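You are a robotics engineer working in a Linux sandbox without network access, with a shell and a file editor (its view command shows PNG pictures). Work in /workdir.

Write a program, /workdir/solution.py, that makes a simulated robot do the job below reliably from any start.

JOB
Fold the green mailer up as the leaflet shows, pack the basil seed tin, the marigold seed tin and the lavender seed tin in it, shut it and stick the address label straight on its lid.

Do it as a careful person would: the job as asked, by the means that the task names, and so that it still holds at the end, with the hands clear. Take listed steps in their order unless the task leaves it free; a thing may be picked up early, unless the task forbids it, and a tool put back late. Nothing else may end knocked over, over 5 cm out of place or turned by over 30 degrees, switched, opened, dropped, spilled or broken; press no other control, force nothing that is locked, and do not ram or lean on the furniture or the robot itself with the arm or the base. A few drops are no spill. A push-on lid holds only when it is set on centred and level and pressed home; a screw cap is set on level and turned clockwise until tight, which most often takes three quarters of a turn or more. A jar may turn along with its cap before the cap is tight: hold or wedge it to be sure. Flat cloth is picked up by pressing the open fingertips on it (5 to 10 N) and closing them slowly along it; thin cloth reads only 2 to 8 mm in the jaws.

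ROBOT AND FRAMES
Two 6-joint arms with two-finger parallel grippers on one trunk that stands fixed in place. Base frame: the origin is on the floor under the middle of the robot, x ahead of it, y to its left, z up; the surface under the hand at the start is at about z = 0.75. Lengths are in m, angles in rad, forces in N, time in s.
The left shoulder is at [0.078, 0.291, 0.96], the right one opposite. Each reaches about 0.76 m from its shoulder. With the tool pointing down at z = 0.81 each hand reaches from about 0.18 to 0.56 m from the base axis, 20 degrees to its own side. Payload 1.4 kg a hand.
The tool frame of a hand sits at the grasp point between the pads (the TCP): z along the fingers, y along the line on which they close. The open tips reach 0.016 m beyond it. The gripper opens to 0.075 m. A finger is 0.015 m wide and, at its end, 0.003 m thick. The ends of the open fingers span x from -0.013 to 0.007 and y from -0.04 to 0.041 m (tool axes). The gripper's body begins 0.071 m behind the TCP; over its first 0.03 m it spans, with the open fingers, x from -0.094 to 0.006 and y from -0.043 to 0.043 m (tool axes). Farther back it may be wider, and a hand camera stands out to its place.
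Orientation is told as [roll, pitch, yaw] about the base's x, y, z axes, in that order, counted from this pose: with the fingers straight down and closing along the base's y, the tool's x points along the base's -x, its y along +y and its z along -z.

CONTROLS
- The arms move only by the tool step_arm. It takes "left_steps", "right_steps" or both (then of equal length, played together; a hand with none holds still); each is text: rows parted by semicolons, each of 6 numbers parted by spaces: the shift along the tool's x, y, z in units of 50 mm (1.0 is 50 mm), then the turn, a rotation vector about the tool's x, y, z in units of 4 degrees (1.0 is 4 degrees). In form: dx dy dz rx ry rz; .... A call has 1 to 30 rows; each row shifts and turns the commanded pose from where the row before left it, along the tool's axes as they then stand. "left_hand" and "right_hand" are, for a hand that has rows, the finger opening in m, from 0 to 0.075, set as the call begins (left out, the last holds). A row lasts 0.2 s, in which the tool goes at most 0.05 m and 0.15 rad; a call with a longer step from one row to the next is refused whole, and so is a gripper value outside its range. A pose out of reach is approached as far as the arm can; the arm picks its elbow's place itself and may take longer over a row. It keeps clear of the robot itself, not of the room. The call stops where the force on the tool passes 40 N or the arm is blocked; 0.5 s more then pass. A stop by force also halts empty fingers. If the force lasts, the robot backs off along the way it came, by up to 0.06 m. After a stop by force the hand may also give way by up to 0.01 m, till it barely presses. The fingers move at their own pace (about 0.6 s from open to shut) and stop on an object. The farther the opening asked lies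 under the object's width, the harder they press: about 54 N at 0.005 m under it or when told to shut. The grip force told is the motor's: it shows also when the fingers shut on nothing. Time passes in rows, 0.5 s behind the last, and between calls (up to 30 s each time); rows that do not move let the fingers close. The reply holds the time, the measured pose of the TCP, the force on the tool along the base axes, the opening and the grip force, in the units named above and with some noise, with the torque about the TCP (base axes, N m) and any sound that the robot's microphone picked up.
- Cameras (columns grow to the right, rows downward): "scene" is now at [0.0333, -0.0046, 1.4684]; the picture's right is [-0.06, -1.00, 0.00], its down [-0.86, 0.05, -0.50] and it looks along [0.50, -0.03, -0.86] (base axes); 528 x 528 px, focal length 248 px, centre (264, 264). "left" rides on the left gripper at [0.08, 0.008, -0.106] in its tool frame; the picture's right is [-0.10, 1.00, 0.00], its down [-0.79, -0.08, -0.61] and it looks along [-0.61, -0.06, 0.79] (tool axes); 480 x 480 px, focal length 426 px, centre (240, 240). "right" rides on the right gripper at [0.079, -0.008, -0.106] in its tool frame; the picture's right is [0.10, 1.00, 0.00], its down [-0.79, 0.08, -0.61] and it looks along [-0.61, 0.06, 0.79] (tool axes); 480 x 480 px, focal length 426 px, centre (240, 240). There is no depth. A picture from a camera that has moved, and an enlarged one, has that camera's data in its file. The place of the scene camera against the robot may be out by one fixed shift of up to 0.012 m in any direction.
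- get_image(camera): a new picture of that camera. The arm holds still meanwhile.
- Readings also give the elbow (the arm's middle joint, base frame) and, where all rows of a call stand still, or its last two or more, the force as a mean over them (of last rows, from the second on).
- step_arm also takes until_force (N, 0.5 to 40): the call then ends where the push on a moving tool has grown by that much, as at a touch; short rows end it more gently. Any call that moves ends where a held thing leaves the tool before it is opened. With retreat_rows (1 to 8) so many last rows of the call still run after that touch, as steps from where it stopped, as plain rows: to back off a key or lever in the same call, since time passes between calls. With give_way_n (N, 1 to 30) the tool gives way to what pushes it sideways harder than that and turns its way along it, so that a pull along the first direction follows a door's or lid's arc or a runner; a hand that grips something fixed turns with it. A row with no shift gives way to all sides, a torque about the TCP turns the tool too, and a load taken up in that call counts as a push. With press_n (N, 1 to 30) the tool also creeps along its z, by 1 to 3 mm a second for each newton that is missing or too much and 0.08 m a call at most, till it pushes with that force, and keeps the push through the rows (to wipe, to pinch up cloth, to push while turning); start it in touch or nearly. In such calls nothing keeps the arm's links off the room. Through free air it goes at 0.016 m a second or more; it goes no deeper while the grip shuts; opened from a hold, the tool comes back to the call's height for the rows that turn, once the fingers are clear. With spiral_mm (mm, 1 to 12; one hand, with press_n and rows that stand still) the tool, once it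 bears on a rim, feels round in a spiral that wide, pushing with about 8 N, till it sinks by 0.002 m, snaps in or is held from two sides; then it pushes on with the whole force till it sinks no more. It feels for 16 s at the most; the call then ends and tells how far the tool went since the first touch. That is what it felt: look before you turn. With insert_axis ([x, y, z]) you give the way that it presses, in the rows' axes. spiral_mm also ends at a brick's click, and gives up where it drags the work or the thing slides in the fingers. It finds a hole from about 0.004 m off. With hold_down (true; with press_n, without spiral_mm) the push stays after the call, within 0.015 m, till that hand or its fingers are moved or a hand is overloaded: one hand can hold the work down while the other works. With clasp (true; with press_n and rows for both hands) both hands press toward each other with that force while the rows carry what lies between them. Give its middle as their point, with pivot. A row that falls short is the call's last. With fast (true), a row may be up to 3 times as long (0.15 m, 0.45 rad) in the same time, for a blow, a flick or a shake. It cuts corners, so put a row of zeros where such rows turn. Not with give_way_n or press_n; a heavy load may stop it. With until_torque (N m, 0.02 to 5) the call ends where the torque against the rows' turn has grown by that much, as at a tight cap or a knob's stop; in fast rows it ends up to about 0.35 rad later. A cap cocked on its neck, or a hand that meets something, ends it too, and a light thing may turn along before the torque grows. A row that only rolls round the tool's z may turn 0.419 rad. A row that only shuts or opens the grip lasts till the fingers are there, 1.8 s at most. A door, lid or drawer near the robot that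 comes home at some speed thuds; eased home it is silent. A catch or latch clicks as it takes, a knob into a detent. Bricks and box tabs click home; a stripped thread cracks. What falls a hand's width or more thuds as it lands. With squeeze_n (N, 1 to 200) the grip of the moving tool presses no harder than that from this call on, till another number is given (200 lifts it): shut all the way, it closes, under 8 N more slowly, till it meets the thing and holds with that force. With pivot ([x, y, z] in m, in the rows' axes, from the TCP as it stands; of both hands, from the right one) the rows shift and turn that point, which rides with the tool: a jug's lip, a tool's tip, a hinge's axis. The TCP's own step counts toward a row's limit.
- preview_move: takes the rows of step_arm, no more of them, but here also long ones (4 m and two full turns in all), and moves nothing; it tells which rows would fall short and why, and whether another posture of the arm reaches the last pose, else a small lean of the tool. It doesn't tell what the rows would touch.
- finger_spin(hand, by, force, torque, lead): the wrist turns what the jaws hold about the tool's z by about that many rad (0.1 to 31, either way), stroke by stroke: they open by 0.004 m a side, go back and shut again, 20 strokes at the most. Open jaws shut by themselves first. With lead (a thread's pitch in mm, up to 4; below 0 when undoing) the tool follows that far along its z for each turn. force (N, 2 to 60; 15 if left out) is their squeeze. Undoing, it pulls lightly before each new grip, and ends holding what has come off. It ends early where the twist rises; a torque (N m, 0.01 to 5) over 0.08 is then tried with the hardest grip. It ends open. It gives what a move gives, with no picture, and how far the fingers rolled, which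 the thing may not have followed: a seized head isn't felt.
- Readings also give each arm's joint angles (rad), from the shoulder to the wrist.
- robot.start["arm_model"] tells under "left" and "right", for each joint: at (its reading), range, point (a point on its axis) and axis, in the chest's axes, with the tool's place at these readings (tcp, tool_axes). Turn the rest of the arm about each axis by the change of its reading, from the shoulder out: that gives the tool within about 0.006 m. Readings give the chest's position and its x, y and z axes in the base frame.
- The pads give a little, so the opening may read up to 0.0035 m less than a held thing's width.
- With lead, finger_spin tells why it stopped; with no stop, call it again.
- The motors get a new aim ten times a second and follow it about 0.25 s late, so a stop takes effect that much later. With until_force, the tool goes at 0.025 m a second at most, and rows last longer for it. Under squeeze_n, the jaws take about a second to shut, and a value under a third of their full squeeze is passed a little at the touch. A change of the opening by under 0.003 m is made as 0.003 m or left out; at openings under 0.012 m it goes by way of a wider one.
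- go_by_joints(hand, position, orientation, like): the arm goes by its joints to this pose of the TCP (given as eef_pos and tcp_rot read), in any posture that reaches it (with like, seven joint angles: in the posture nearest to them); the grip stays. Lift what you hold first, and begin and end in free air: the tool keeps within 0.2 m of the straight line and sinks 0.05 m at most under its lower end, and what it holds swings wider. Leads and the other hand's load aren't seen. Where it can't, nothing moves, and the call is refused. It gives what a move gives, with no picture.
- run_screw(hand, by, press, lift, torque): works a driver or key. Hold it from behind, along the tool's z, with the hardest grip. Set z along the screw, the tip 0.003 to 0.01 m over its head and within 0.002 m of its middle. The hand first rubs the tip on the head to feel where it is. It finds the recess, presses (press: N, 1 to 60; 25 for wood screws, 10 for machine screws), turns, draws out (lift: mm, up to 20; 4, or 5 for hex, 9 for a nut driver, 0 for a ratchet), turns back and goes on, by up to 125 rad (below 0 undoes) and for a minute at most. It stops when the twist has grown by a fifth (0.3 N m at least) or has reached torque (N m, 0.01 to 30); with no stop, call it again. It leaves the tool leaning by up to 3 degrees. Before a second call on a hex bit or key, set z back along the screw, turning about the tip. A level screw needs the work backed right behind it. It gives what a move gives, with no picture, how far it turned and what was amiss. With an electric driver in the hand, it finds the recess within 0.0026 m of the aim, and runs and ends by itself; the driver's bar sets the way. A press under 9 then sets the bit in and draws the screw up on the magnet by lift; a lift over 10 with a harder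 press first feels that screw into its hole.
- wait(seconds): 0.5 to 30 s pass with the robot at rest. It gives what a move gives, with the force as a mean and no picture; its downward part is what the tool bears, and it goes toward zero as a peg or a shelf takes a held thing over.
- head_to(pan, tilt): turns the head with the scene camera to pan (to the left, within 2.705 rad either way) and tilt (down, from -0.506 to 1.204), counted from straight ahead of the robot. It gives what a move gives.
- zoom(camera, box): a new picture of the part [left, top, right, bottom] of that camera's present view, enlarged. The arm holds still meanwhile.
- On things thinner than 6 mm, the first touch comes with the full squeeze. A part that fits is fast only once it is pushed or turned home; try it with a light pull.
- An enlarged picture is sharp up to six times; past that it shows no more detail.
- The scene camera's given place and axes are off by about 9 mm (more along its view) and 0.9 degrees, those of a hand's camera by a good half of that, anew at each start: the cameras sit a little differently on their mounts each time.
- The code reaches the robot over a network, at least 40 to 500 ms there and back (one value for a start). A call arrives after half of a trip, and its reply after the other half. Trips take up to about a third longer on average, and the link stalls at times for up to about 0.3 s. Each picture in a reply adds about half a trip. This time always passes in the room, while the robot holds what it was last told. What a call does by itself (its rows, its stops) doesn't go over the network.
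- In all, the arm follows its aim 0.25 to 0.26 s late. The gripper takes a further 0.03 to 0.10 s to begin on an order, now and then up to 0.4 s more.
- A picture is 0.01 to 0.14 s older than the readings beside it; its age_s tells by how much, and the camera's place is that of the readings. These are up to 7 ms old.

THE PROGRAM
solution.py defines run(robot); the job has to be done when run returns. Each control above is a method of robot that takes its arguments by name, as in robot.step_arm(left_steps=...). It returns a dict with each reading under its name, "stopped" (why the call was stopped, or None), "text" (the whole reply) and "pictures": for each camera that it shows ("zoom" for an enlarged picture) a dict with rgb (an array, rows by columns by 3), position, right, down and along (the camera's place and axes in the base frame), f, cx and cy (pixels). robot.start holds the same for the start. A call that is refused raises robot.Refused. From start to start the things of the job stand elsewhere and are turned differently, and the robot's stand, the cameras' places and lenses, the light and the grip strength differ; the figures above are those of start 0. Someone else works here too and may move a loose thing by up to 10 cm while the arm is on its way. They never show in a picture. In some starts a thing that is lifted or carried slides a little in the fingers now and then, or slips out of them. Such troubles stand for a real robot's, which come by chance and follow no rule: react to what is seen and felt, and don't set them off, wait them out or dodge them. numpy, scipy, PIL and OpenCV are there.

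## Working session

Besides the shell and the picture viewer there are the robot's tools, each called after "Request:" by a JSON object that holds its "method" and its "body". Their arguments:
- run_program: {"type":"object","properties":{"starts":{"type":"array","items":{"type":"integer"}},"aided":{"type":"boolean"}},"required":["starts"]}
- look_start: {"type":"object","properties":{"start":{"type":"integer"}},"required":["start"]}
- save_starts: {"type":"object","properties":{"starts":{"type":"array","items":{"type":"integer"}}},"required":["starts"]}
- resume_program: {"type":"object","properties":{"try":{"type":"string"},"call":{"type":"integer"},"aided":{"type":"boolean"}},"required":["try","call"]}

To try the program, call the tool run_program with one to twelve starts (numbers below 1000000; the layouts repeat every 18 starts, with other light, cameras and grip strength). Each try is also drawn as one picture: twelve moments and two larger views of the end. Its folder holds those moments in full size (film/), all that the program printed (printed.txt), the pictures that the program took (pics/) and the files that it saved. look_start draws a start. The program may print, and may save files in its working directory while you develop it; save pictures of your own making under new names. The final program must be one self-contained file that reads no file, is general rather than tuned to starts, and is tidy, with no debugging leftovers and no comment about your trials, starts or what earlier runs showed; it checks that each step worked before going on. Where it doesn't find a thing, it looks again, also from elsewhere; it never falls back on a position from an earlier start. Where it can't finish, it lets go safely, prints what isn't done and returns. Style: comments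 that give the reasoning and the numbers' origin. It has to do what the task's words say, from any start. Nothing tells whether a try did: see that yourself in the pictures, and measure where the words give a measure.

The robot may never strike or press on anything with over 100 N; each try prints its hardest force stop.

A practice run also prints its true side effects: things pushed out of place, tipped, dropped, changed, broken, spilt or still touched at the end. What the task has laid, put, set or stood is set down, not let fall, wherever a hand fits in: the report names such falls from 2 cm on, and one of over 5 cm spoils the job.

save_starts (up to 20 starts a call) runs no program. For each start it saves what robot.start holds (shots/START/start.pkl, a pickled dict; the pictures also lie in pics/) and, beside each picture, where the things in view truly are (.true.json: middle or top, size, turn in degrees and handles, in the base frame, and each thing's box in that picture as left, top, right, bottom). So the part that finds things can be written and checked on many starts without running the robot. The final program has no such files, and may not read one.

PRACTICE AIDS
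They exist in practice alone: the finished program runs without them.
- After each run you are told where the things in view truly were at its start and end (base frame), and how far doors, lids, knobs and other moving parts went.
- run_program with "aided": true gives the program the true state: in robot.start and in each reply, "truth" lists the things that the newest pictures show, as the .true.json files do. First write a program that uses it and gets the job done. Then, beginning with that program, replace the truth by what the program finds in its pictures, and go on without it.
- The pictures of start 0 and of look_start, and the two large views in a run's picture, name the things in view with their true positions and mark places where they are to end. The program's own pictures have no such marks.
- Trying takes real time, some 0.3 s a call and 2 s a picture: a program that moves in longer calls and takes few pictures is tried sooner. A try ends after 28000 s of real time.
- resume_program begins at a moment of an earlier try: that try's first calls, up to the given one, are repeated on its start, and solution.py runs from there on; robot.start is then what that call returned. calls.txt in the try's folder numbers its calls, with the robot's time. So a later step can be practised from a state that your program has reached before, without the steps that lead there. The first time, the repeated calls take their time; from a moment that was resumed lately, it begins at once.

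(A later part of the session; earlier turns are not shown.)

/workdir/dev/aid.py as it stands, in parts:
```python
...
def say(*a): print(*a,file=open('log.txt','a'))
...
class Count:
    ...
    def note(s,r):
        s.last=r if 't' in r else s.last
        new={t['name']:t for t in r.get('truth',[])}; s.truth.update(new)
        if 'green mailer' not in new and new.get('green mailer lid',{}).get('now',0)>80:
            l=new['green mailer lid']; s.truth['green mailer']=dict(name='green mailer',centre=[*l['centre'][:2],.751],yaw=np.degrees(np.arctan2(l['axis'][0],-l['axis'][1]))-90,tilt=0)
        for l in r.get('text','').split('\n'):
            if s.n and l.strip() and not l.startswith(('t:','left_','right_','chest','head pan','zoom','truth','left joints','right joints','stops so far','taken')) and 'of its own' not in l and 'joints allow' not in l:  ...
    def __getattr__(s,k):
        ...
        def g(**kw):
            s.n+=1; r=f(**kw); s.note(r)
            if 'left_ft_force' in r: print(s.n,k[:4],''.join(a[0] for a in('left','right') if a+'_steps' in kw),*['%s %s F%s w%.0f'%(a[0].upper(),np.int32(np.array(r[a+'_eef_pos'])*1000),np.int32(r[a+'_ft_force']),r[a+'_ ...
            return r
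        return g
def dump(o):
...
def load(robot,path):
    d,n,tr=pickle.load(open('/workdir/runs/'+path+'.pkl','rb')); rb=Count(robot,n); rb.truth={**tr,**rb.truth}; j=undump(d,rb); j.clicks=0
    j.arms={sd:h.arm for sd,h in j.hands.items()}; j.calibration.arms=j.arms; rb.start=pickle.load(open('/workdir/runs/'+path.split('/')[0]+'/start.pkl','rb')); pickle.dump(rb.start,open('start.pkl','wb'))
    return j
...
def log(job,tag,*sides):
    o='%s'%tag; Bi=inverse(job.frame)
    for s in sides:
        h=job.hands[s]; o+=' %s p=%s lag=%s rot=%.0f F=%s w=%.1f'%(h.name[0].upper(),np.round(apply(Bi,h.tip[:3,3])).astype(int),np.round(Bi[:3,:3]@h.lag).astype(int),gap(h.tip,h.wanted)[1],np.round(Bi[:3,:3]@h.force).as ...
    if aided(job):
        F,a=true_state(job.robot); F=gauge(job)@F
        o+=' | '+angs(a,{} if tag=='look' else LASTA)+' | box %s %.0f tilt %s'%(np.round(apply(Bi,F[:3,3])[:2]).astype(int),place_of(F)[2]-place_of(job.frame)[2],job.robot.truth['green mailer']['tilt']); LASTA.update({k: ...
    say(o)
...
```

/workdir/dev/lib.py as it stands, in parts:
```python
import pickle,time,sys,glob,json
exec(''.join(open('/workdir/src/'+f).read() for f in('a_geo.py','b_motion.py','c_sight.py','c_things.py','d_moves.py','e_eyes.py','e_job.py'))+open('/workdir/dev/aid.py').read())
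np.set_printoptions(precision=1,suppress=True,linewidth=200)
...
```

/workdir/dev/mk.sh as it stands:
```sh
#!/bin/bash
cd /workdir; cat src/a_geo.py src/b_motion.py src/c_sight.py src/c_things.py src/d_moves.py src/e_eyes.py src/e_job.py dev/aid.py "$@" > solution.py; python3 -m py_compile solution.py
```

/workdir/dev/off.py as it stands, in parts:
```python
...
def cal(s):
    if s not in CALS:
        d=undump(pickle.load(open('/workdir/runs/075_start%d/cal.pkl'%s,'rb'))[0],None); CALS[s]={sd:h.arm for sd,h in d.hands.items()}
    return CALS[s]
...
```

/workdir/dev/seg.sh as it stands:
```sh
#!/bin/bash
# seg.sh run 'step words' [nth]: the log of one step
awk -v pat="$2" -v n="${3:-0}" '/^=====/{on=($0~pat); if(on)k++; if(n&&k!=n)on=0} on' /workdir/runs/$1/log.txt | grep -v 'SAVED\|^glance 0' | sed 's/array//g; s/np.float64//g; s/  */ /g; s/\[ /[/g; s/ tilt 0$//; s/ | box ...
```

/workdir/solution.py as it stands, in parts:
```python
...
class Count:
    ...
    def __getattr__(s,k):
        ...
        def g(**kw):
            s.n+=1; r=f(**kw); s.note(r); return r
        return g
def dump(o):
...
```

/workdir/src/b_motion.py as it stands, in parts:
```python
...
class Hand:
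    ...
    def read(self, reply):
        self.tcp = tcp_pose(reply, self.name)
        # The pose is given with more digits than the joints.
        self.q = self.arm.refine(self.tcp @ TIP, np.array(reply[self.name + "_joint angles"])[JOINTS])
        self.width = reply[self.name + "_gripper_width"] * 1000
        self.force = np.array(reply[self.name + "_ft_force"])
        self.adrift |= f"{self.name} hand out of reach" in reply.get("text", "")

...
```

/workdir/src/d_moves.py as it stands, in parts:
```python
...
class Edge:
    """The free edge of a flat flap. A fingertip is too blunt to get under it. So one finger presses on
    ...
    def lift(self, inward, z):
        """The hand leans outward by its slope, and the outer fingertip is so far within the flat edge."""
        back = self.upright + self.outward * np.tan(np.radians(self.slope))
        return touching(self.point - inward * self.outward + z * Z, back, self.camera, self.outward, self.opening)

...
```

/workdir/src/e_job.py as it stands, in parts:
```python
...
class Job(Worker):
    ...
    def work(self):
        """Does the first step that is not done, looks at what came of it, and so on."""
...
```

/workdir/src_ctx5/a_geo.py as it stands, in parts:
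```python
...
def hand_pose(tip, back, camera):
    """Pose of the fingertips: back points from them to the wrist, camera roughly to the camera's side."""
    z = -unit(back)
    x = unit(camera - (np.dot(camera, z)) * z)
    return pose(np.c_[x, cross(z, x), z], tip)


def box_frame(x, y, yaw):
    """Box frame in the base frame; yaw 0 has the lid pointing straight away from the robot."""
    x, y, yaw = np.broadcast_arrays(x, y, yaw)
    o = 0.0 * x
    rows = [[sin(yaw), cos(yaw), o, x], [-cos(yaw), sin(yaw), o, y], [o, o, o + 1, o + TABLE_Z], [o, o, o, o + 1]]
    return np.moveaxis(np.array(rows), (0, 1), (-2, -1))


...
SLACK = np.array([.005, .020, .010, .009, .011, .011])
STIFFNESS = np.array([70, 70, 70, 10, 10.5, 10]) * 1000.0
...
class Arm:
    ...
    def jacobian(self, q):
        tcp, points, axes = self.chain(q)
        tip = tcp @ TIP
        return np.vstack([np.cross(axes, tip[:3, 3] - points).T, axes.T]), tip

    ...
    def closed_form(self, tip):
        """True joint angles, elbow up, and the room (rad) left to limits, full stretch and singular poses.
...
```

```bash
cd /workdir; python3 - <<'E'
p='/workdir/dev/aid.py'; s=open(p).read()
s=s.replace("""            s.n+=1; r=f(**kw); s.note(r); return r
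""","""            s.n+=1; r=f(**kw); s.note(r)
            if 'left_ft_force' in r: print(s.n,k[:4],''.join(a[0] for a in('left','right') if a+'_steps' in kw),*['%s %s F%s w%.0f'%(a[0].upper(),np.int32(np.array(r[a+'_eef_pos'])*1000),np.int32(r[a+'_ft_force']),r[a+'_gripper_width']*1000) for a in('left','right')],r.get('stopped') or '',file=open('forces.txt','a'))
            return r
""")
open(p,'w').write(s)
E
grep -h SAVED runs/079_start27/log.txt | head -5; grep -h SAVED runs/079_start40/log.txt; cat dev/y1.py dev/y2.py
```

```text
SAVED s1 call 6 t=8
SAVED s2 call 29 t=76
SAVED s3 call 50 t=142
SAVED s4 call 111 t=283
SAVED s5 call 156 t=362
SAVED s1 call 6 t=6
SAVED s2 call 31 t=74
SAVED s3 call 53 t=137
SAVED s4 call 77 t=190
SAVED s5 call 100 t=252
SAVED s6 call 122 t=312
def run(robot):
    j=Job(Count(robot,0)); D={}
    blocks=[block((700,0,780),(1000,3000,200)),block((-30,0,700),(90,90,1400)),block((50,0,825),(240,850,80))]
    for s in(RIGHT,LEFT): j.travel(s,PARKED,blocks)
    j.call('head_to',pan=-.08,tilt=1.05)
    r=j.robot.get_image(camera='scene'); j.scene=D['scene']=r['pictures']['scene']; T=dict(j.robot.truth)
    D['wide']=zoom_at(j,(420,-60,750),580,'wide')
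    for n,key,h in(('mailer','green mailer',290),('tray','seed tin tray',130),('label','address label',110)):
        D[n]=zoom_at(j,np.array(T[key]['centre'])*1000,h,n)
    D['truth']=j.robot.truth; pickle.dump(D,open('data.pkl','wb'))
def run(robot):
    j=Exp(robot) if 'arm_model' in robot.start else None
    print({k:v for k,v in robot.start.items() if k.startswith('left') or k=='text'})
    j=load(robot,'043_start3/s2')
    for h in j.hands.values(): h.read(robot.start); h.start_anew()
    j.look('stop',LEFT,RIGHT); print(j.hands[LEFT].tip.round(2), j.hands[LEFT].q)
    snap(j,'near',at=(-150,-70,20),half=150); handsnap(j,LEFT,'L')
```

```bash
cd /workdir; cat > dev/res.sh <<'E'
#!/bin/bash
# res.sh nsteps run/sN ... : build a solution that resumes at the saved step nearest in time and does so many steps
cd /workdir; n=$1; shift; python3 - "$n" "$@" > /tmp/res.py <<'P'
import sys,re
C={}
for p in sys.argv[2:]:
    run,s=p.split('/'); m=re.search(r'SAVED %s call (\d+) t=(\d+)'%s,open('/workdir/runs/%s/log.txt'%run).read()); C[int(m[2])]=p; print(run,'call',m[1],'t',m[2],file=sys.stderr)
print('''MAX_TRIES=2
class Enough(Exception): pass
_begin=begin
def begin(job,what):
    job.left-=what!=job.was; job.was=what
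    if job.left<0: raise Enough
    _begin(job,what)
def run(robot):
    C=%r; p=C[min(C,key=lambda t:abs(t-robot.start['t']))]; j=load(robot,p); j.left=%s; j.was=None; j.nb-=1; j.moves=0; say('resumed',p)
    try: j.work()
    except Enough: pass
    except Trouble as e: print('GAVE UP',e); say('GAVE UP',e)
'''%(C,sys.argv[1]))
P
dev/mk.sh /tmp/res.py $EXTRA
E
chmod +x dev/res.sh; dev/res.sh 1 079_start27/s3 079_start40/s6
```

```text
079_start27 call 50 t 142
079_start40 call 122 t 312
```

Request:
{"method": "resume_program", "body": {"try": "079_start40", "call": 122, "aided": true}}

```text
start 40: the program ran to its end; ended at 745 s after 186 calls; force stops 2, the hardest at 46 N; side effects: none; picture: runs/080_start40/film.png
truly, at the start (base frame, m): green mailer middle [0.336, -0.229, 0.751], turned -111.0 degrees; basil seed tin middle [0.356, 0.179, 0.782], turned -90.0 degrees; green mailer inside top [0.339, -0.23, 0.752], turned -111.0 degrees; marigold seed tin middle [0.356, 0.103, 0.782], turned -90.0 degrees; lavender seed tin middle [0.432, 0.18, 0.782], turned -90.0 degrees; address label middle [0.424, -0.52, 0.825], turned -90.0 degrees; green mailer right outer wall middle [0.296, -0.332, 0.751], turned to -0.0 degrees (shut 90.0, open 0.0); green mailer right wall top middle [0.286, -0.358, 0.751], turned to 0.0 degrees (shut 90.0, open 0.0); green mailer right back ear middle [0.369, -0.356, 0.751], turned to 0.0 degrees (shut 90.0, open 0.0); green mailer right front ear middle [0.226, -0.3, 0.751], turned to -0.0 degrees (shut 90.0, open 0.0); green mailer right inner wall middle [0.276, -0.383, 0.751], turned to 0.0 degrees (shut 90.0, open 0.0); green mailer back wall middle [0.409, -0.257, 0.751], turned to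 -0.0 degrees (shut 90.0, open 0.0); green mailer front wall middle [0.263, -0.201, 0.751], turned to 0.0 degrees (shut 90.0, open 0.0); green mailer right lid wing middle [0.448, -0.375, 0.751], turned to 0.0 degrees (shut 90.0, open 0.0); green mailer lid middle [0.481, -0.285, 0.751], turned to -0.0 degrees (shut 90.0, open 0.0); green mailer left outer wall middle [0.376, -0.125, 0.751], turned to -0.0 degrees (shut 90.0, open 0.0)
truly, at the end (base frame, m): green mailer middle [0.373, -0.235, 0.751], turned -68.0 degrees; basil seed tin middle [0.356, 0.179, 0.782], turned -90.0 degrees; green mailer inside top [0.377, -0.233, 0.752], turned -68.0 degrees; marigold seed tin middle [0.356, 0.103, 0.782], turned -90.0 degrees; lavender seed tin middle [0.432, 0.18, 0.782], turned -90.0 degrees; address label middle [0.424, -0.52, 0.825], turned -90.0 degrees; green mailer right front ear middle [0.362, -0.355, 0.774], turned to -0.6 degrees (shut 90.0, open 0.0); green mailer front wall middle [0.322, -0.256, 0.776], turned to 85.2 degrees (shut 90.0, open 0.0); label feeder middle [0.46, -0.52, 0.787], turned -90.0 degrees; green mailer right wall top middle [0.426, -0.363, 0.751], turned to -0.0 degrees (shut 90.0, open 0.0); green mailer right inner wall middle [0.436, -0.388, 0.751], turned to -0.0 degrees (shut 90.0, open 0.0); green mailer right outer wall middle [0.415, -0.338, 0.751], turned to 0.0 degrees (shut 90.0, open 0.0); green mailer left front ear middle [0.281, -0.157, 0.774], turned to -0.6 degrees (shut 90.0, open 0.0); green mailer right back ear middle [0.485, -0.304, 0.751], turned to 0.1 degrees (shut 90.0, open 0.0); green mailer back wall middle [0.446, -0.205, 0.751], turned to -0.0 degrees (shut 90.0, open 0.0); green mailer left outer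 wall middle [0.331, -0.132, 0.751], turned to 0.0 degrees (shut 90.0, open 0.0)
truly, parts that move: green mailer right outer wall turns from 90 (shut) to 0 (open) degrees: -0 at the start, -0 to 1 on the way, 0 at the end; green mailer right wall top turns from 90 (shut) to 0 (open) degrees: 0 at the start, 0 to 0 on the way, -0 at the end; green mailer right back ear turns from 90 (shut) to 0 (open) degrees: 0 at the start, 0 to 0.1 on the way, 0.1 at the end; green mailer right front ear turns from 90 (shut) to 0 (open) degrees: -0 at the start, -11.1 to -0 on the way, -0.6 at the end; green mailer right inner wall turns from 90 (shut) to 0 (open) degrees: 0 at the start, 0 to 0 on the way, -0 at the end; green mailer back wall turns from 90 (shut) to 0 (open) degrees: -0 at the start, -0 to 0.1 on the way, -0 at the end; green mailer front wall turns from 90 (shut) to 0 (open) degrees: 0 at the start, 0 to 143.1 on the way, 85.2 at the end; green mailer right lid wing turns from 90 (shut) to 0 (open) degrees: 0 at the start, 0 to 0 on the way, 0 at the end
While trying to fold up the front wall: a move was stopped: stopped in row 4 (right hand): the force on the tool passed its limit at 46 N (the readings are from after the stop); the commanded pose is now the measured one
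```

Request:
{"method": "resume_program", "body": {"try": "079_start27", "call": 50, "aided": true}}

```text
start 27: the program ran to its end; ended at 361 s after 103 calls; force stops 0; side effects: none; picture: runs/081_start27/film.png
truly, at the start (base frame, m): green mailer middle [0.296, -0.103, 0.751], turned -72.0 degrees; basil seed tin middle [0.317, 0.255, 0.782], turned -85.0 degrees; green mailer inside top [0.3, -0.102, 0.752], turned -72.0 degrees; marigold seed tin middle [0.323, 0.179, 0.782], turned -85.0 degrees; lavender seed tin middle [0.393, 0.261, 0.782], turned -85.0 degrees; address label middle [0.373, -0.427, 0.825], turned -90.0 degrees; green mailer right outer wall middle [0.331, -0.209, 0.751], turned to -0.0 degrees (shut 90.0, open 0.0); green mailer front wall middle [0.222, -0.128, 0.751], turned to 0.0 degrees (shut 90.0, open 0.0); green mailer right front ear middle [0.256, -0.229, 0.751], turned to -0.0 degrees (shut 90.0, open 0.0); green mailer right wall top middle [0.339, -0.234, 0.751], turned to 0.0 degrees (shut 90.0, open 0.0); green mailer back wall middle [0.37, -0.078, 0.751], turned to -0.0 degrees (shut 90.0, open 0.0); green mailer right back ear middle [0.402, -0.18, 0.751], turned to 0.0 degrees (shut 90.0, open 0.0); green mailer right inner wall middle [0.348, -0.26, 0.751], turned to 0.0 degrees (shut 90.0, open 0.0); tomato seed tin middle [0.399, 0.186, 0.782], turned -85.0 degrees; seed tin tray middle [0.358, 0.22, 0.765], turned -85.0 degrees; green mailer left outer wall middle [0.261, 0.002, 0.751], turned to -0.0 degrees (shut 90.0, open 0.0)
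truly, at the end (base frame, m): green mailer middle [0.342, -0.101, 0.751], turned -51.0 degrees; basil seed tin middle [0.317, 0.255, 0.782], turned -85.0 degrees; green mailer inside top [0.346, -0.098, 0.752], turned -51.0 degrees; marigold seed tin middle [0.323, 0.179, 0.782], turned -85.0 degrees; lavender seed tin middle [0.393, 0.261, 0.782], turned -85.0 degrees; address label middle [0.373, -0.427, 0.825], turned -90.0 degrees; label feeder middle [0.408, -0.427, 0.787], turned -90.0 degrees; green mailer right front ear middle [0.364, -0.22, 0.774], turned to -11.6 degrees (shut 90.0, open 0.0); seed tin tray middle [0.358, 0.22, 0.765], turned -85.0 degrees; label roll middle [0.525, 0.4, 0.772], turned 180.0 degrees; calculator zero key middle [0.466, -0.644, 0.766], slid to -0.0 (shut 0.0, open 0.002); tomato seed tin middle [0.399, 0.186, 0.782], turned -85.0 degrees; calculator point key middle [0.466, -0.668, 0.766], slid to -0.0 (shut 0.0, open 0.002); green mailer front wall middle [0.3, -0.135, 0.776], turned to 88.6 degrees (shut 90.0, open 0.0); calculator one key middle [0.487, -0.644, 0.766], slid to -0.0 (shut 0.0, open 0.002); green mailer right inner wall middle [0.446, -0.229, 0.751], turned to -0.0 degrees (shut 90.0, open 0.0)
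truly, parts that move: green mailer right outer wall turns from 90 (shut) to 0 (open) degrees: -0 at the start, -0 to 0.1 on the way, 0 at the end; green mailer front wall turns from 90 (shut) to 0 (open) degrees: 0 at the start, 0 to 148.6 on the way, 88.6 at the end; green mailer right front ear turns from 90 (shut) to 0 (open) degrees: -0 at the start, -25.8 to 0.4 on the way, -11.6 at the end; green mailer right wall top turns from 90 (shut) to 0 (open) degrees: 0 at the start, 0 to 0.2 on the way, 0.1 at the end; green mailer back wall turns from 90 (shut) to 0 (open) degrees: -0 at the start, -0 to 0.2 on the way, 0.1 at the end; green mailer right back ear turns from 90 (shut) to 0 (open) degrees: 0 at the start, 0 to 0.1 on the way, 0.1 at the end; green mailer right inner wall turns from 90 (shut) to 0 (open) degrees: 0 at the start, 0 to 0 on the way, -0 at the end; green mailer left outer wall turns from 90 (shut) to 0 (open) degrees: -0 at the start, -0 to 1 on the way, 0.1 at the end
```

```bash
cd /workdir; grep -n 'stopped' runs/080_start40/forces.txt | cut -c1-60; grep -B22 -m1 'stopped' runs/080_start40/forces.txt | sed 's/  */ /g; s/\[ /[/g' | cut -c1-110; echo; sed -n 8,36p runs/081_start27/forces.txt | sed 's/  */ /g; s/\[ /[/g' | cut -c1-110
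```

```text
81:209 step r L [ 376 -155  769] F[0 1 4] w0 R [ 261 -300  7
187 step r L [375 -152 765] F[-1 0 20] w0 R [300 -292 769] F[-1 -1 18] w57 
188 step r L [375 -152 765] F[0 0 21] w0 R [301 -292 770] F[-1 0 19] w57 
189 step r L [375 -151 765] F[0 0 18] w0 R [307 -290 770] F[0 0 16] w46 
190 wait L [375 -151 765] F[0 0 18] w0 R [307 -290 770] F[-1 0 17] w46 
191 step r L [375 -151 765] F[0 0 20] w0 R [305 -291 778] F[0 0 0] w30 
192 step r L [375 -151 765] F[0 0 19] w0 R [306 -292 797] F[1 0 -1] w74 
193 step r L [375 -151 765] F[0 0 19] w0 R [296 -296 793] F[1 0 0] w68 
194 step r L [375 -151 765] F[0 0 20] w0 R [294 -295 773] F[0 0 0] w68 
195 step r L [375 -151 765] F[0 0 20] w0 R [297 -295 778] F[0 0 -2] w68 
196 step r L [375 -151 765] F[-1 0 19] w0 R [295 -294 775] F[-1 0 1] w68 
197 step r L [375 -151 765] F[-1 0 19] w0 R [296 -294 776] F[0 0 -1] w68 
198 step r L [375 -151 765] F[0 0 18] w0 R [298 -294 771] F[0 0 5] w68 
199 step r L [375 -152 765] F[0 0 18] w0 R [293 -295 767] F[-2 0 23] w68 
200 step r L [375 -152 765] F[0 0 20] w0 R [294 -294 767] F[0 0 23] w64 
201 step r L [375 -152 765] F[0 0 19] w0 R [300 -293 769] F[0 0 19] w56 
202 step r L [375 -152 765] F[0 0 20] w0 R [301 -292 769] F[-2 -1 20] w56 
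203 step r L [375 -152 765] F[0 1 21] w0 R [303 -292 769] F[-2 -1 20] w56 
204 step r L [375 -152 765] F[0 0 19] w0 R [309 -289 770] F[-1 0 16] w46 
205 wait L [375 -152 765] F[0 0 19] w0 R [309 -289 770] F[-1 0 17] w46 
206 step r L [375 -152 765] F[0 0 20] w0 R [304 -292 779] F[0 0 0] w32 
207 step r L [375 -152 765] F[0 0 19] w0 R [304 -293 797] F[0 0 0] w74 
208 step r L [375 -152 765] F[-1 0 19] w0 R [274 -301 816] F[1 0 0] w41 
209 step r L [376 -155 769] F[0 1 4] w0 R [261 -300 783] F[0 0 5] w41 stopped in row 4 (right hand): the force

60 step r L [319 -41 769] F[1 -1 19] w0 R [327 -196 794] F[0 0 1] w68 
61 step r L [319 -41 769] F[0 -1 20] w0 R [329 -197 776] F[0 0 1] w68 
62 step r L [319 -41 769] F[1 0 20] w0 R [329 -200 776] F[0 0 0] w68 
63 step r L [319 -41 769] F[0 -1 19] w0 R [329 -202 769] F[0 0 0] w68 
64 step r L [319 -41 769] F[1 0 19] w0 R [326 -203 766] F[0 0 18] w68 
65 step r L [319 -41 769] F[1 0 20] w0 R [328 -201 766] F[0 0 18] w57 
66 step r L [319 -41 769] F[0 0 20] w0 R [329 -200 766] F[-1 -2 15] w57 
67 step r L [319 -41 769] F[1 0 20] w0 R [329 -199 767] F[-1 -1 16] w57 
68 step r L [319 -41 769] F[1 0 19] w0 R [331 -198 768] F[-1 -2 16] w57 
69 step r L [319 -41 769] F[1 0 19] w0 R [349 -183 765] F[0 0 13] w20 
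70 wait L [319 -41 769] F[1 -1 19] w0 R [355 -179 761] F[0 0 13] w0 
71 step r L [319 -41 769] F[1 0 19] w0 R [340 -191 778] F[0 0 0] w0 
72 step r L [319 -41 769] F[0 0 20] w0 R [336 -192 802] F[0 0 0] w74 
73 step r L [319 -41 769] F[0 0 19] w0 R [328 -202 795] F[2 0 0] w67 
74 step r L [319 -41 769] F[0 0 19] w0 R [327 -200 776] F[0 0 1] w67 
75 step r L [319 -41 769] F[0 0 19] w0 R [330 -200 776] F[0 0 0] w67 
76 step r L [319 -41 769] F[1 0 20] w0 R [330 -199 770] F[0 -1 1] w67 
77 step r L [319 -41 769] F[0 0 18] w0 R [325 -201 765] F[1 -1 18] w67 
78 step r L [320 -41 769] F[1 0 19] w0 R [326 -201 765] F[1 0 20] w55 
79 step r L [320 -41 769] F[0 0 20] w0 R [328 -200 766] F[-1 -2 17] w55 
80 step r L [320 -41 769] F[0 0 20] w0 R [328 -199 767] F[0 -2 16] w55 
81 step r L [320 -41 769] F[0 0 20] w0 R [330 -198 768] F[-1 -1 17] w55 
82 step r L [320 -41 769] F[2 1 20] w0 R [343 -186 764] F[-2 0 13] w19 
83 wait L [320 -40 769] F[2 0 19] w0 R [349 -182 761] F[1 0 12] w0 
84 step r L [320 -40 769] F[1 0 19] w0 R [342 -188 777] F[1 0 0] w0 
85 step r L [320 -40 769] F[0 0 20] w0 R [335 -192 803] F[0 0 -1] w74 
86 step r L [320 -40 769] F[1 0 19] w0 R [329 -201 798] F[1 0 0] w68 
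87 step r L [320 -40 769] F[1 0 19] w0 R [326 -201 776] F[1 0 0] w68 
88 step r L [320 -40 769] F[1 0 20] w0 R [330 -200 776] F[0 0 1] w68 
```

```bash
cd /workdir; cat > /tmp/t3.py <<'E'
exec(open('/workdir/dev/off.py').read())
def lever(arm,T):
    q=arm.closed_form(T)[0]; J=arm.jacobian(q)[0]; j=J[:3]; w,v=np.linalg.eigh(j/STIFFNESS@j.T)
    fr=np.abs(np.linalg.inv(J.T)[:3])@(SLACK*STIFFNESS)
    return 'r=%.0f dir %s fric %s'%(np.sqrt(70000*w[0]),v[:,0].round(1),fr.round())
def H(p,z,x): return hand_pose(p,-np.array(z),np.array(x))
for tag,s,side,pl,T in [('27 hold BAD',27,-1,(341,-96,40),H((-60,20,2),(.21,-.37,-.91),(-.87,-.5,0))),('27 hold BAD 078',27,-1,(327,-82,34),H((-60,20,2),(.12,-.21,-.97),(.28,.94,-.17))),
  ('40 holdR BAD',40,1,(365,-231,12),H((60,20,2),(-.12,.21,-.97),(-.28,-.94,-.17))),('40 lift BAD',40,1,(365,-231,14),Edge((40,-103,0),-Y,62,X,16,20).lift(-9,0)),
  ('40 lift 078 13N',40,1,(355,-227,28),Edge((70,-103,0),-Y,62,-X,5,20).lift(-9,0)),('35 lift',35,1,(481,-144,-26),Edge((40,-103,0),-Y,62,X,16,30).lift(-9,0)),
  ('35 hold',35,-1,(481,-144,-26),H((-60,20,2),(.29,.51,-.81),(.42,-.83,-.37))),('36 lift',36,1,(395,-69,-18),Edge((40,-103,0),-Y,62,X,5,20).lift(-9,0)),
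  ('40 hold ok',40,-1,(365,-231,14),H((-60,20,2),(.42,0,-.91),(-.61,-.74,-.28))),('27 lift',27,1,(341,-96,40),Edge((70,-103,0),-Y,62,-X,5,20).lift(-9,0))]:
    print(tag,lever(cal(s)[side],box_frame(*pl)@T))
E
python3 /tmp/t3.py; dev/seg.sh 079_start36 'back wall' 2 | head -3; grep -n 'step_arm' runs/079_start27/calls.txt | sed -n 1,1p
```

```text
27 hold BAD r=366 dir [0.1 0.6 0.8] fric [8. 6. 4.]
27 hold BAD 078 r=319 dir [-0.2  0.3  0.9] fric [6. 7. 4.]
40 holdR BAD r=290 dir [ 0.2  0.2 -1. ] fric [7. 2. 5.]
40 lift BAD r=110 dir [ 0.4  0.1 -0.9] fric [10.  6. 13.]
40 lift 078 13N r=170 dir [-0.4 -0.2  0.9] fric [7. 6. 9.]
35 lift r=245 dir [-0.6  0.   0.8] fric [6. 6. 6.]
35 hold r=355 dir [-0.5  0.6  0.7] fric [13.  9.  3.]
36 lift r=293 dir [-0.4  0.   0.9] fric [5. 7. 5.]
40 hold ok r=414 dir [-0.2  0.6  0.8] fric [12. 13.  3.]
27 lift r=168 dir [-0.3 -0.3  0.9] fric [7. 3. 8.]
===== fold up the back wall
place [452. 55. -82.] 1.00
squeezed -0.3 R p=[-1 228 -2] lag=[-3 -2 4] F=[1 0 23] w=65.9 |
1:1 3.3 s step_arm
```

```bash
cd /workdir; dev/seg.sh 079_start27 'crease the left' 2 | grep -v '\[m\|^ ([135]'; dev/seg.sh 079_start27 'left wing' 2| grep -v '\[m'; dev/seg.sh 079_start27 'shut' 2; grep -h 'tin in box' runs/079_start27/log.txt | tail -4;  dev/seg.sh 079_start35 'right back ear' 2 | grep -v '\[m'; dev/seg.sh 079_start35 'back wall' 3 | grep -v '\[m' | tail -6
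```

```text
===== crease the left inner wall
place [371. -97. -20.] 1.00
squeezed -1.3 L p=[-168 -23 -3] lag=[-1 4 6] F=[0 2 21] w=47.9 |
 (9, 29) 46.2 Li=28
pried L p=[-160 -20 9] lag=[-5 2 7] rot=3 F=[0 -2 19] w=46.2 | Li=28
pry rest L p=[-168 -24 32] lag=[3 5 9] rot=2 F=[0 1 -2] w=58.4 | Li=12
squeezed -2.4 L p=[-167 -24 -3] lag=[-2 6 6] F=[0 0 20] w=45.8 | Lt=-4 Li=4
 (9, 29) 44.1 Lt=-1 Li=29
pried L p=[-161 -22 10] lag=[-4 3 6] rot=2 F=[-1 0 18] w=44.1 | Lt=-1 Li=29
pry rest L p=[-170 -24 31] lag=[5 6 10] rot=2 F=[-1 0 -3] w=57.5 | Li=12
touch z=1.5 L p=[-201 -4 2] lag=[0 -3 -4] F=[0 -1 0] w=0.0 |
r50 L p=[-175 -5 34] lag=[-1 -2 -1] F=[-3 1 0] w=0.0 | Lt=12 Li=32
r78 L p=[-159 -5 42] lag=[5 -1 -12] F=[-7 -3 11] w=0.0 | Lt=1 Li=64
r160 L p=[-113 -9 16] lag=[-4 2 -3] F=[0 -2 3] w=0.0 | Lt=12 Li=119 | box [17 2] 0
released L p=[-176 -23 59] lag=[3 7 9] rot=2 F=[1 0 -1] w=0.0 | Lt=6 Li=66 | box [17 2] 0
look | front=88 back=87 lid=-44 tuck=9 Rfe=89 Rbe=89 Ro=89 Rt=87 Ri=92 Lfe=91 Lbe=87 Lt=6 Li=66 | box [16 3] 0
===== fold in the left wing
place [334. -113. -8.] 1.00
pinched R p=[32 55 174] lag=[0 -1 -1] F=[1 -1 1] w=1.1 | lid=-0 tuck=-0 | box [3 1] 0
lid R p=[32 55 174] lag=[0 -1 -1] F=[1 -1 1] w=1.1 L p=[-74 -32 49] lag=[1 1 1] F=[-1 1 18] w=0.0 | | box [3 1] 0
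behind L p=[-99 70 111] lag=[1 1 0] F=[-1 0 1] w=0.0 R p=[34 54 172] lag=[-2 -1 2] F=[1 0 11] w=1.1 | back=91 | box [3 1] 0
wing L p=[-57 32 110] lag=[0 -1 1] F=[-1 -2 0] w=0.0 R p=[34 52 172] lag=[-2 2 2] F=[2 0 11] w=1.1 | tuck=-2 Lw=136 | box [3 1] 1
look | front=90 back=91 lid=-13 tuck=8 Rfe=90 Rbe=90 Ro=90 Rt=87 Ri=92 Lfe=90 Lbe=90 Lo=90 Lt=87 Li=92 Lw=81 | box [2 -14] 0
===== shut the lid
way 1.00 (40, 1, 20)
place [389. -24. 29.] 1.00
[53 62 -10] L p=[-7 -18 118] lag=[2 -4 2] F=[-3 0 0] w=61.9 | lid=30 | box [-1 -3] 2
[52 52 -10] L p=[-7 -17 118] lag=[3 -1 0] F=[-4 0 1] w=52.3 | tuck=88 Rw=79 | box [-3 -5] 3
[50. 42. -8.] L p=[-5 -15 117] lag=[0 -1 -2] F=[1 3 2] w=40.1 | tuck=105 | box [-3 -8] 5
[50. 37. 0.] L p=[-6 -14 114] lag=[1 1 -2] F=[1 3 3] w=36.1 | tuck=116 Rw=77 | box [-3 -8] 5
[50. 31. 7.] L p=[-6 -11 112] lag=[1 0 -1] F=[1 2 4] w=29.6 | tuck=130 | box [-4 -9] 6
[50. 27. 13.] L p=[-6 -8 110] lag=[1 0 -1] F=[1 1 1] w=25.8 | tuck=139 | box [-4 -9] 6
 [m3 #11]
wedge L p=[-6 -8 110] lag=[1 0 -1] F=[1 1 1] w=25.8 R p=[73 -39 47] lag=[0 0 4] F=[-1 0 17] w=0.0 | | box [-4 -9] 6
[42. 27. 21.] L p=[-4 -10 105] lag=[-1 -6 -5] F=[-1 1 5] w=26.0 | tuck=142 | box [-3 -10] 6
[34. 27. 29.] L p=[1 -18 95] lag=[-5 -4 -5] rot=3 F=[0 0 4] w=26.0 | tuck=148 Rw=75 | box [1 -24] 3
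[26. 27. 37.] L p=[0 -31 77] lag=[-4 4 2] F=[-1 2 4] w=26.0 | Rt=98 | box [2 -51] 1
[19. 27. 44.] L p=[-3 -24 78] lag=[-2 -5 -9] F=[-1 2 8] w=26.5 | tuck=151 Rw=72 | box [2 -51] 1 tilt 2
 [m3 #12]
in L p=[-3 -24 78] lag=[-2 -5 -9] F=[-1 2 8] w=26.5 | | box [2 -51] 1 tilt 2
[19. 35. 33.] L p=[-6 -39 65] lag=[2 4 4] rot=3 F=[2 -1 5] w=35.9 | tuck=122 | box [-2 -65] -4
[18 42 18] L p=[-3 -37 75] lag=[-2 -3 -4] F=[4 1 6] w=42.8 | lid=17 tuck=95 | box [-1 -63] -3 tilt 1
[15 52 6] L p=[0 -40 79] lag=[-5 -6 -8] rot=2 F=[-1 1 7] w=52.1 | lid=6 | box [-3 -64] -3
[8 60 0] L p=[1 -42 80] lag=[-5 -11 -15] rot=3 F=[-3 0 15] w=60.1 | lid=1 tuck=98 | box [-3 -64] -3
TROUBLE the lid did not follow R p=[112 -40 115] lag=[1 1 1] F=[1 1 -2] w=0.0 L p=[1 -42 80] lag=[-5 -11 -15] rot=3 F=[-3 0 15] w=60.1 | | box [-3 -64] -3
look | front=90 back=90 tuck=89 Rfe=90 Rbe=90 Ro=90 Rt=97 Ri=83 Rw=71 Lfe=90 Lbe=90 Lo=90 Lt=87 Li=93 Lw=81 | box [-3 -64] -3
 [m4 #1]
look | front=90 back=90 tuck=89 Rfe=90 Rbe=90 Ro=90 Rt=97 Ri=83 Rw=71 Lfe=90 Lbe=90 Lo=90 Lt=87 Li=93 Lw=81
     tin in box [-422.  -39.   32.] in hand [19. -3. 42.] 0
     tin in box [-423.  -39.   33.] in hand [ 4.  1. -7.] 0
     tin in box [-49. -13.  79.] in hand [-1. -3. -6.] 2
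     tin in box [-46.  -6.  10.] in hand [30. -0. 59.] 0
===== fold in the right back ear
place [523. -116. -47.] 1.00
behind R p=[94 93 10] lag=[3 1 1] F=[0 -1 0] w=0.0 | Rbe=-78
ear R p=[55 35 15] lag=[0 0 0] F=[1 0 1] w=0.0 | Rbe=-42
look | front=80 back=85 lid=-48 tuck=7 Rfe=91 Rbe=-42 Lfe=-10 Lbe=-40
GAVE UP could not fold in the right back ear
lifted R p=[-7 179 138] lag=[0 1 0] F=[1 0 -2] w=40.2 L p=[46 -20 -5] lag=[-10 5 11] rot=2 F=[2 -1 23] w=0.0 | back=25 lid=13 tuck=33
pinched R p=[-15 160 92] lag=[1 4 -3] rot=2 F=[3 -2 0] w=1.5 | lid=26 tuck=5
felt -14.265092312584784 196.914503948222
set R p=[-13 37 110] lag=[-1 1 0] F=[2 4 8] w=1.5 L p=[46 -19 -5] lag=[-10 4 11] rot=2 F=[3 0 21] w=0.0 | back=154 lid=-82 tuck=-2 Rbe=-40
back R p=[-13 116 121] lag=[-1 -1 1] F=[3 -1 0] w=1.2 | back=90 lid=-40 tuck=1
look | front=79 back=89 lid=-44 tuck=7 Rfe=-10 Rbe=-40 Lfe=-10
```

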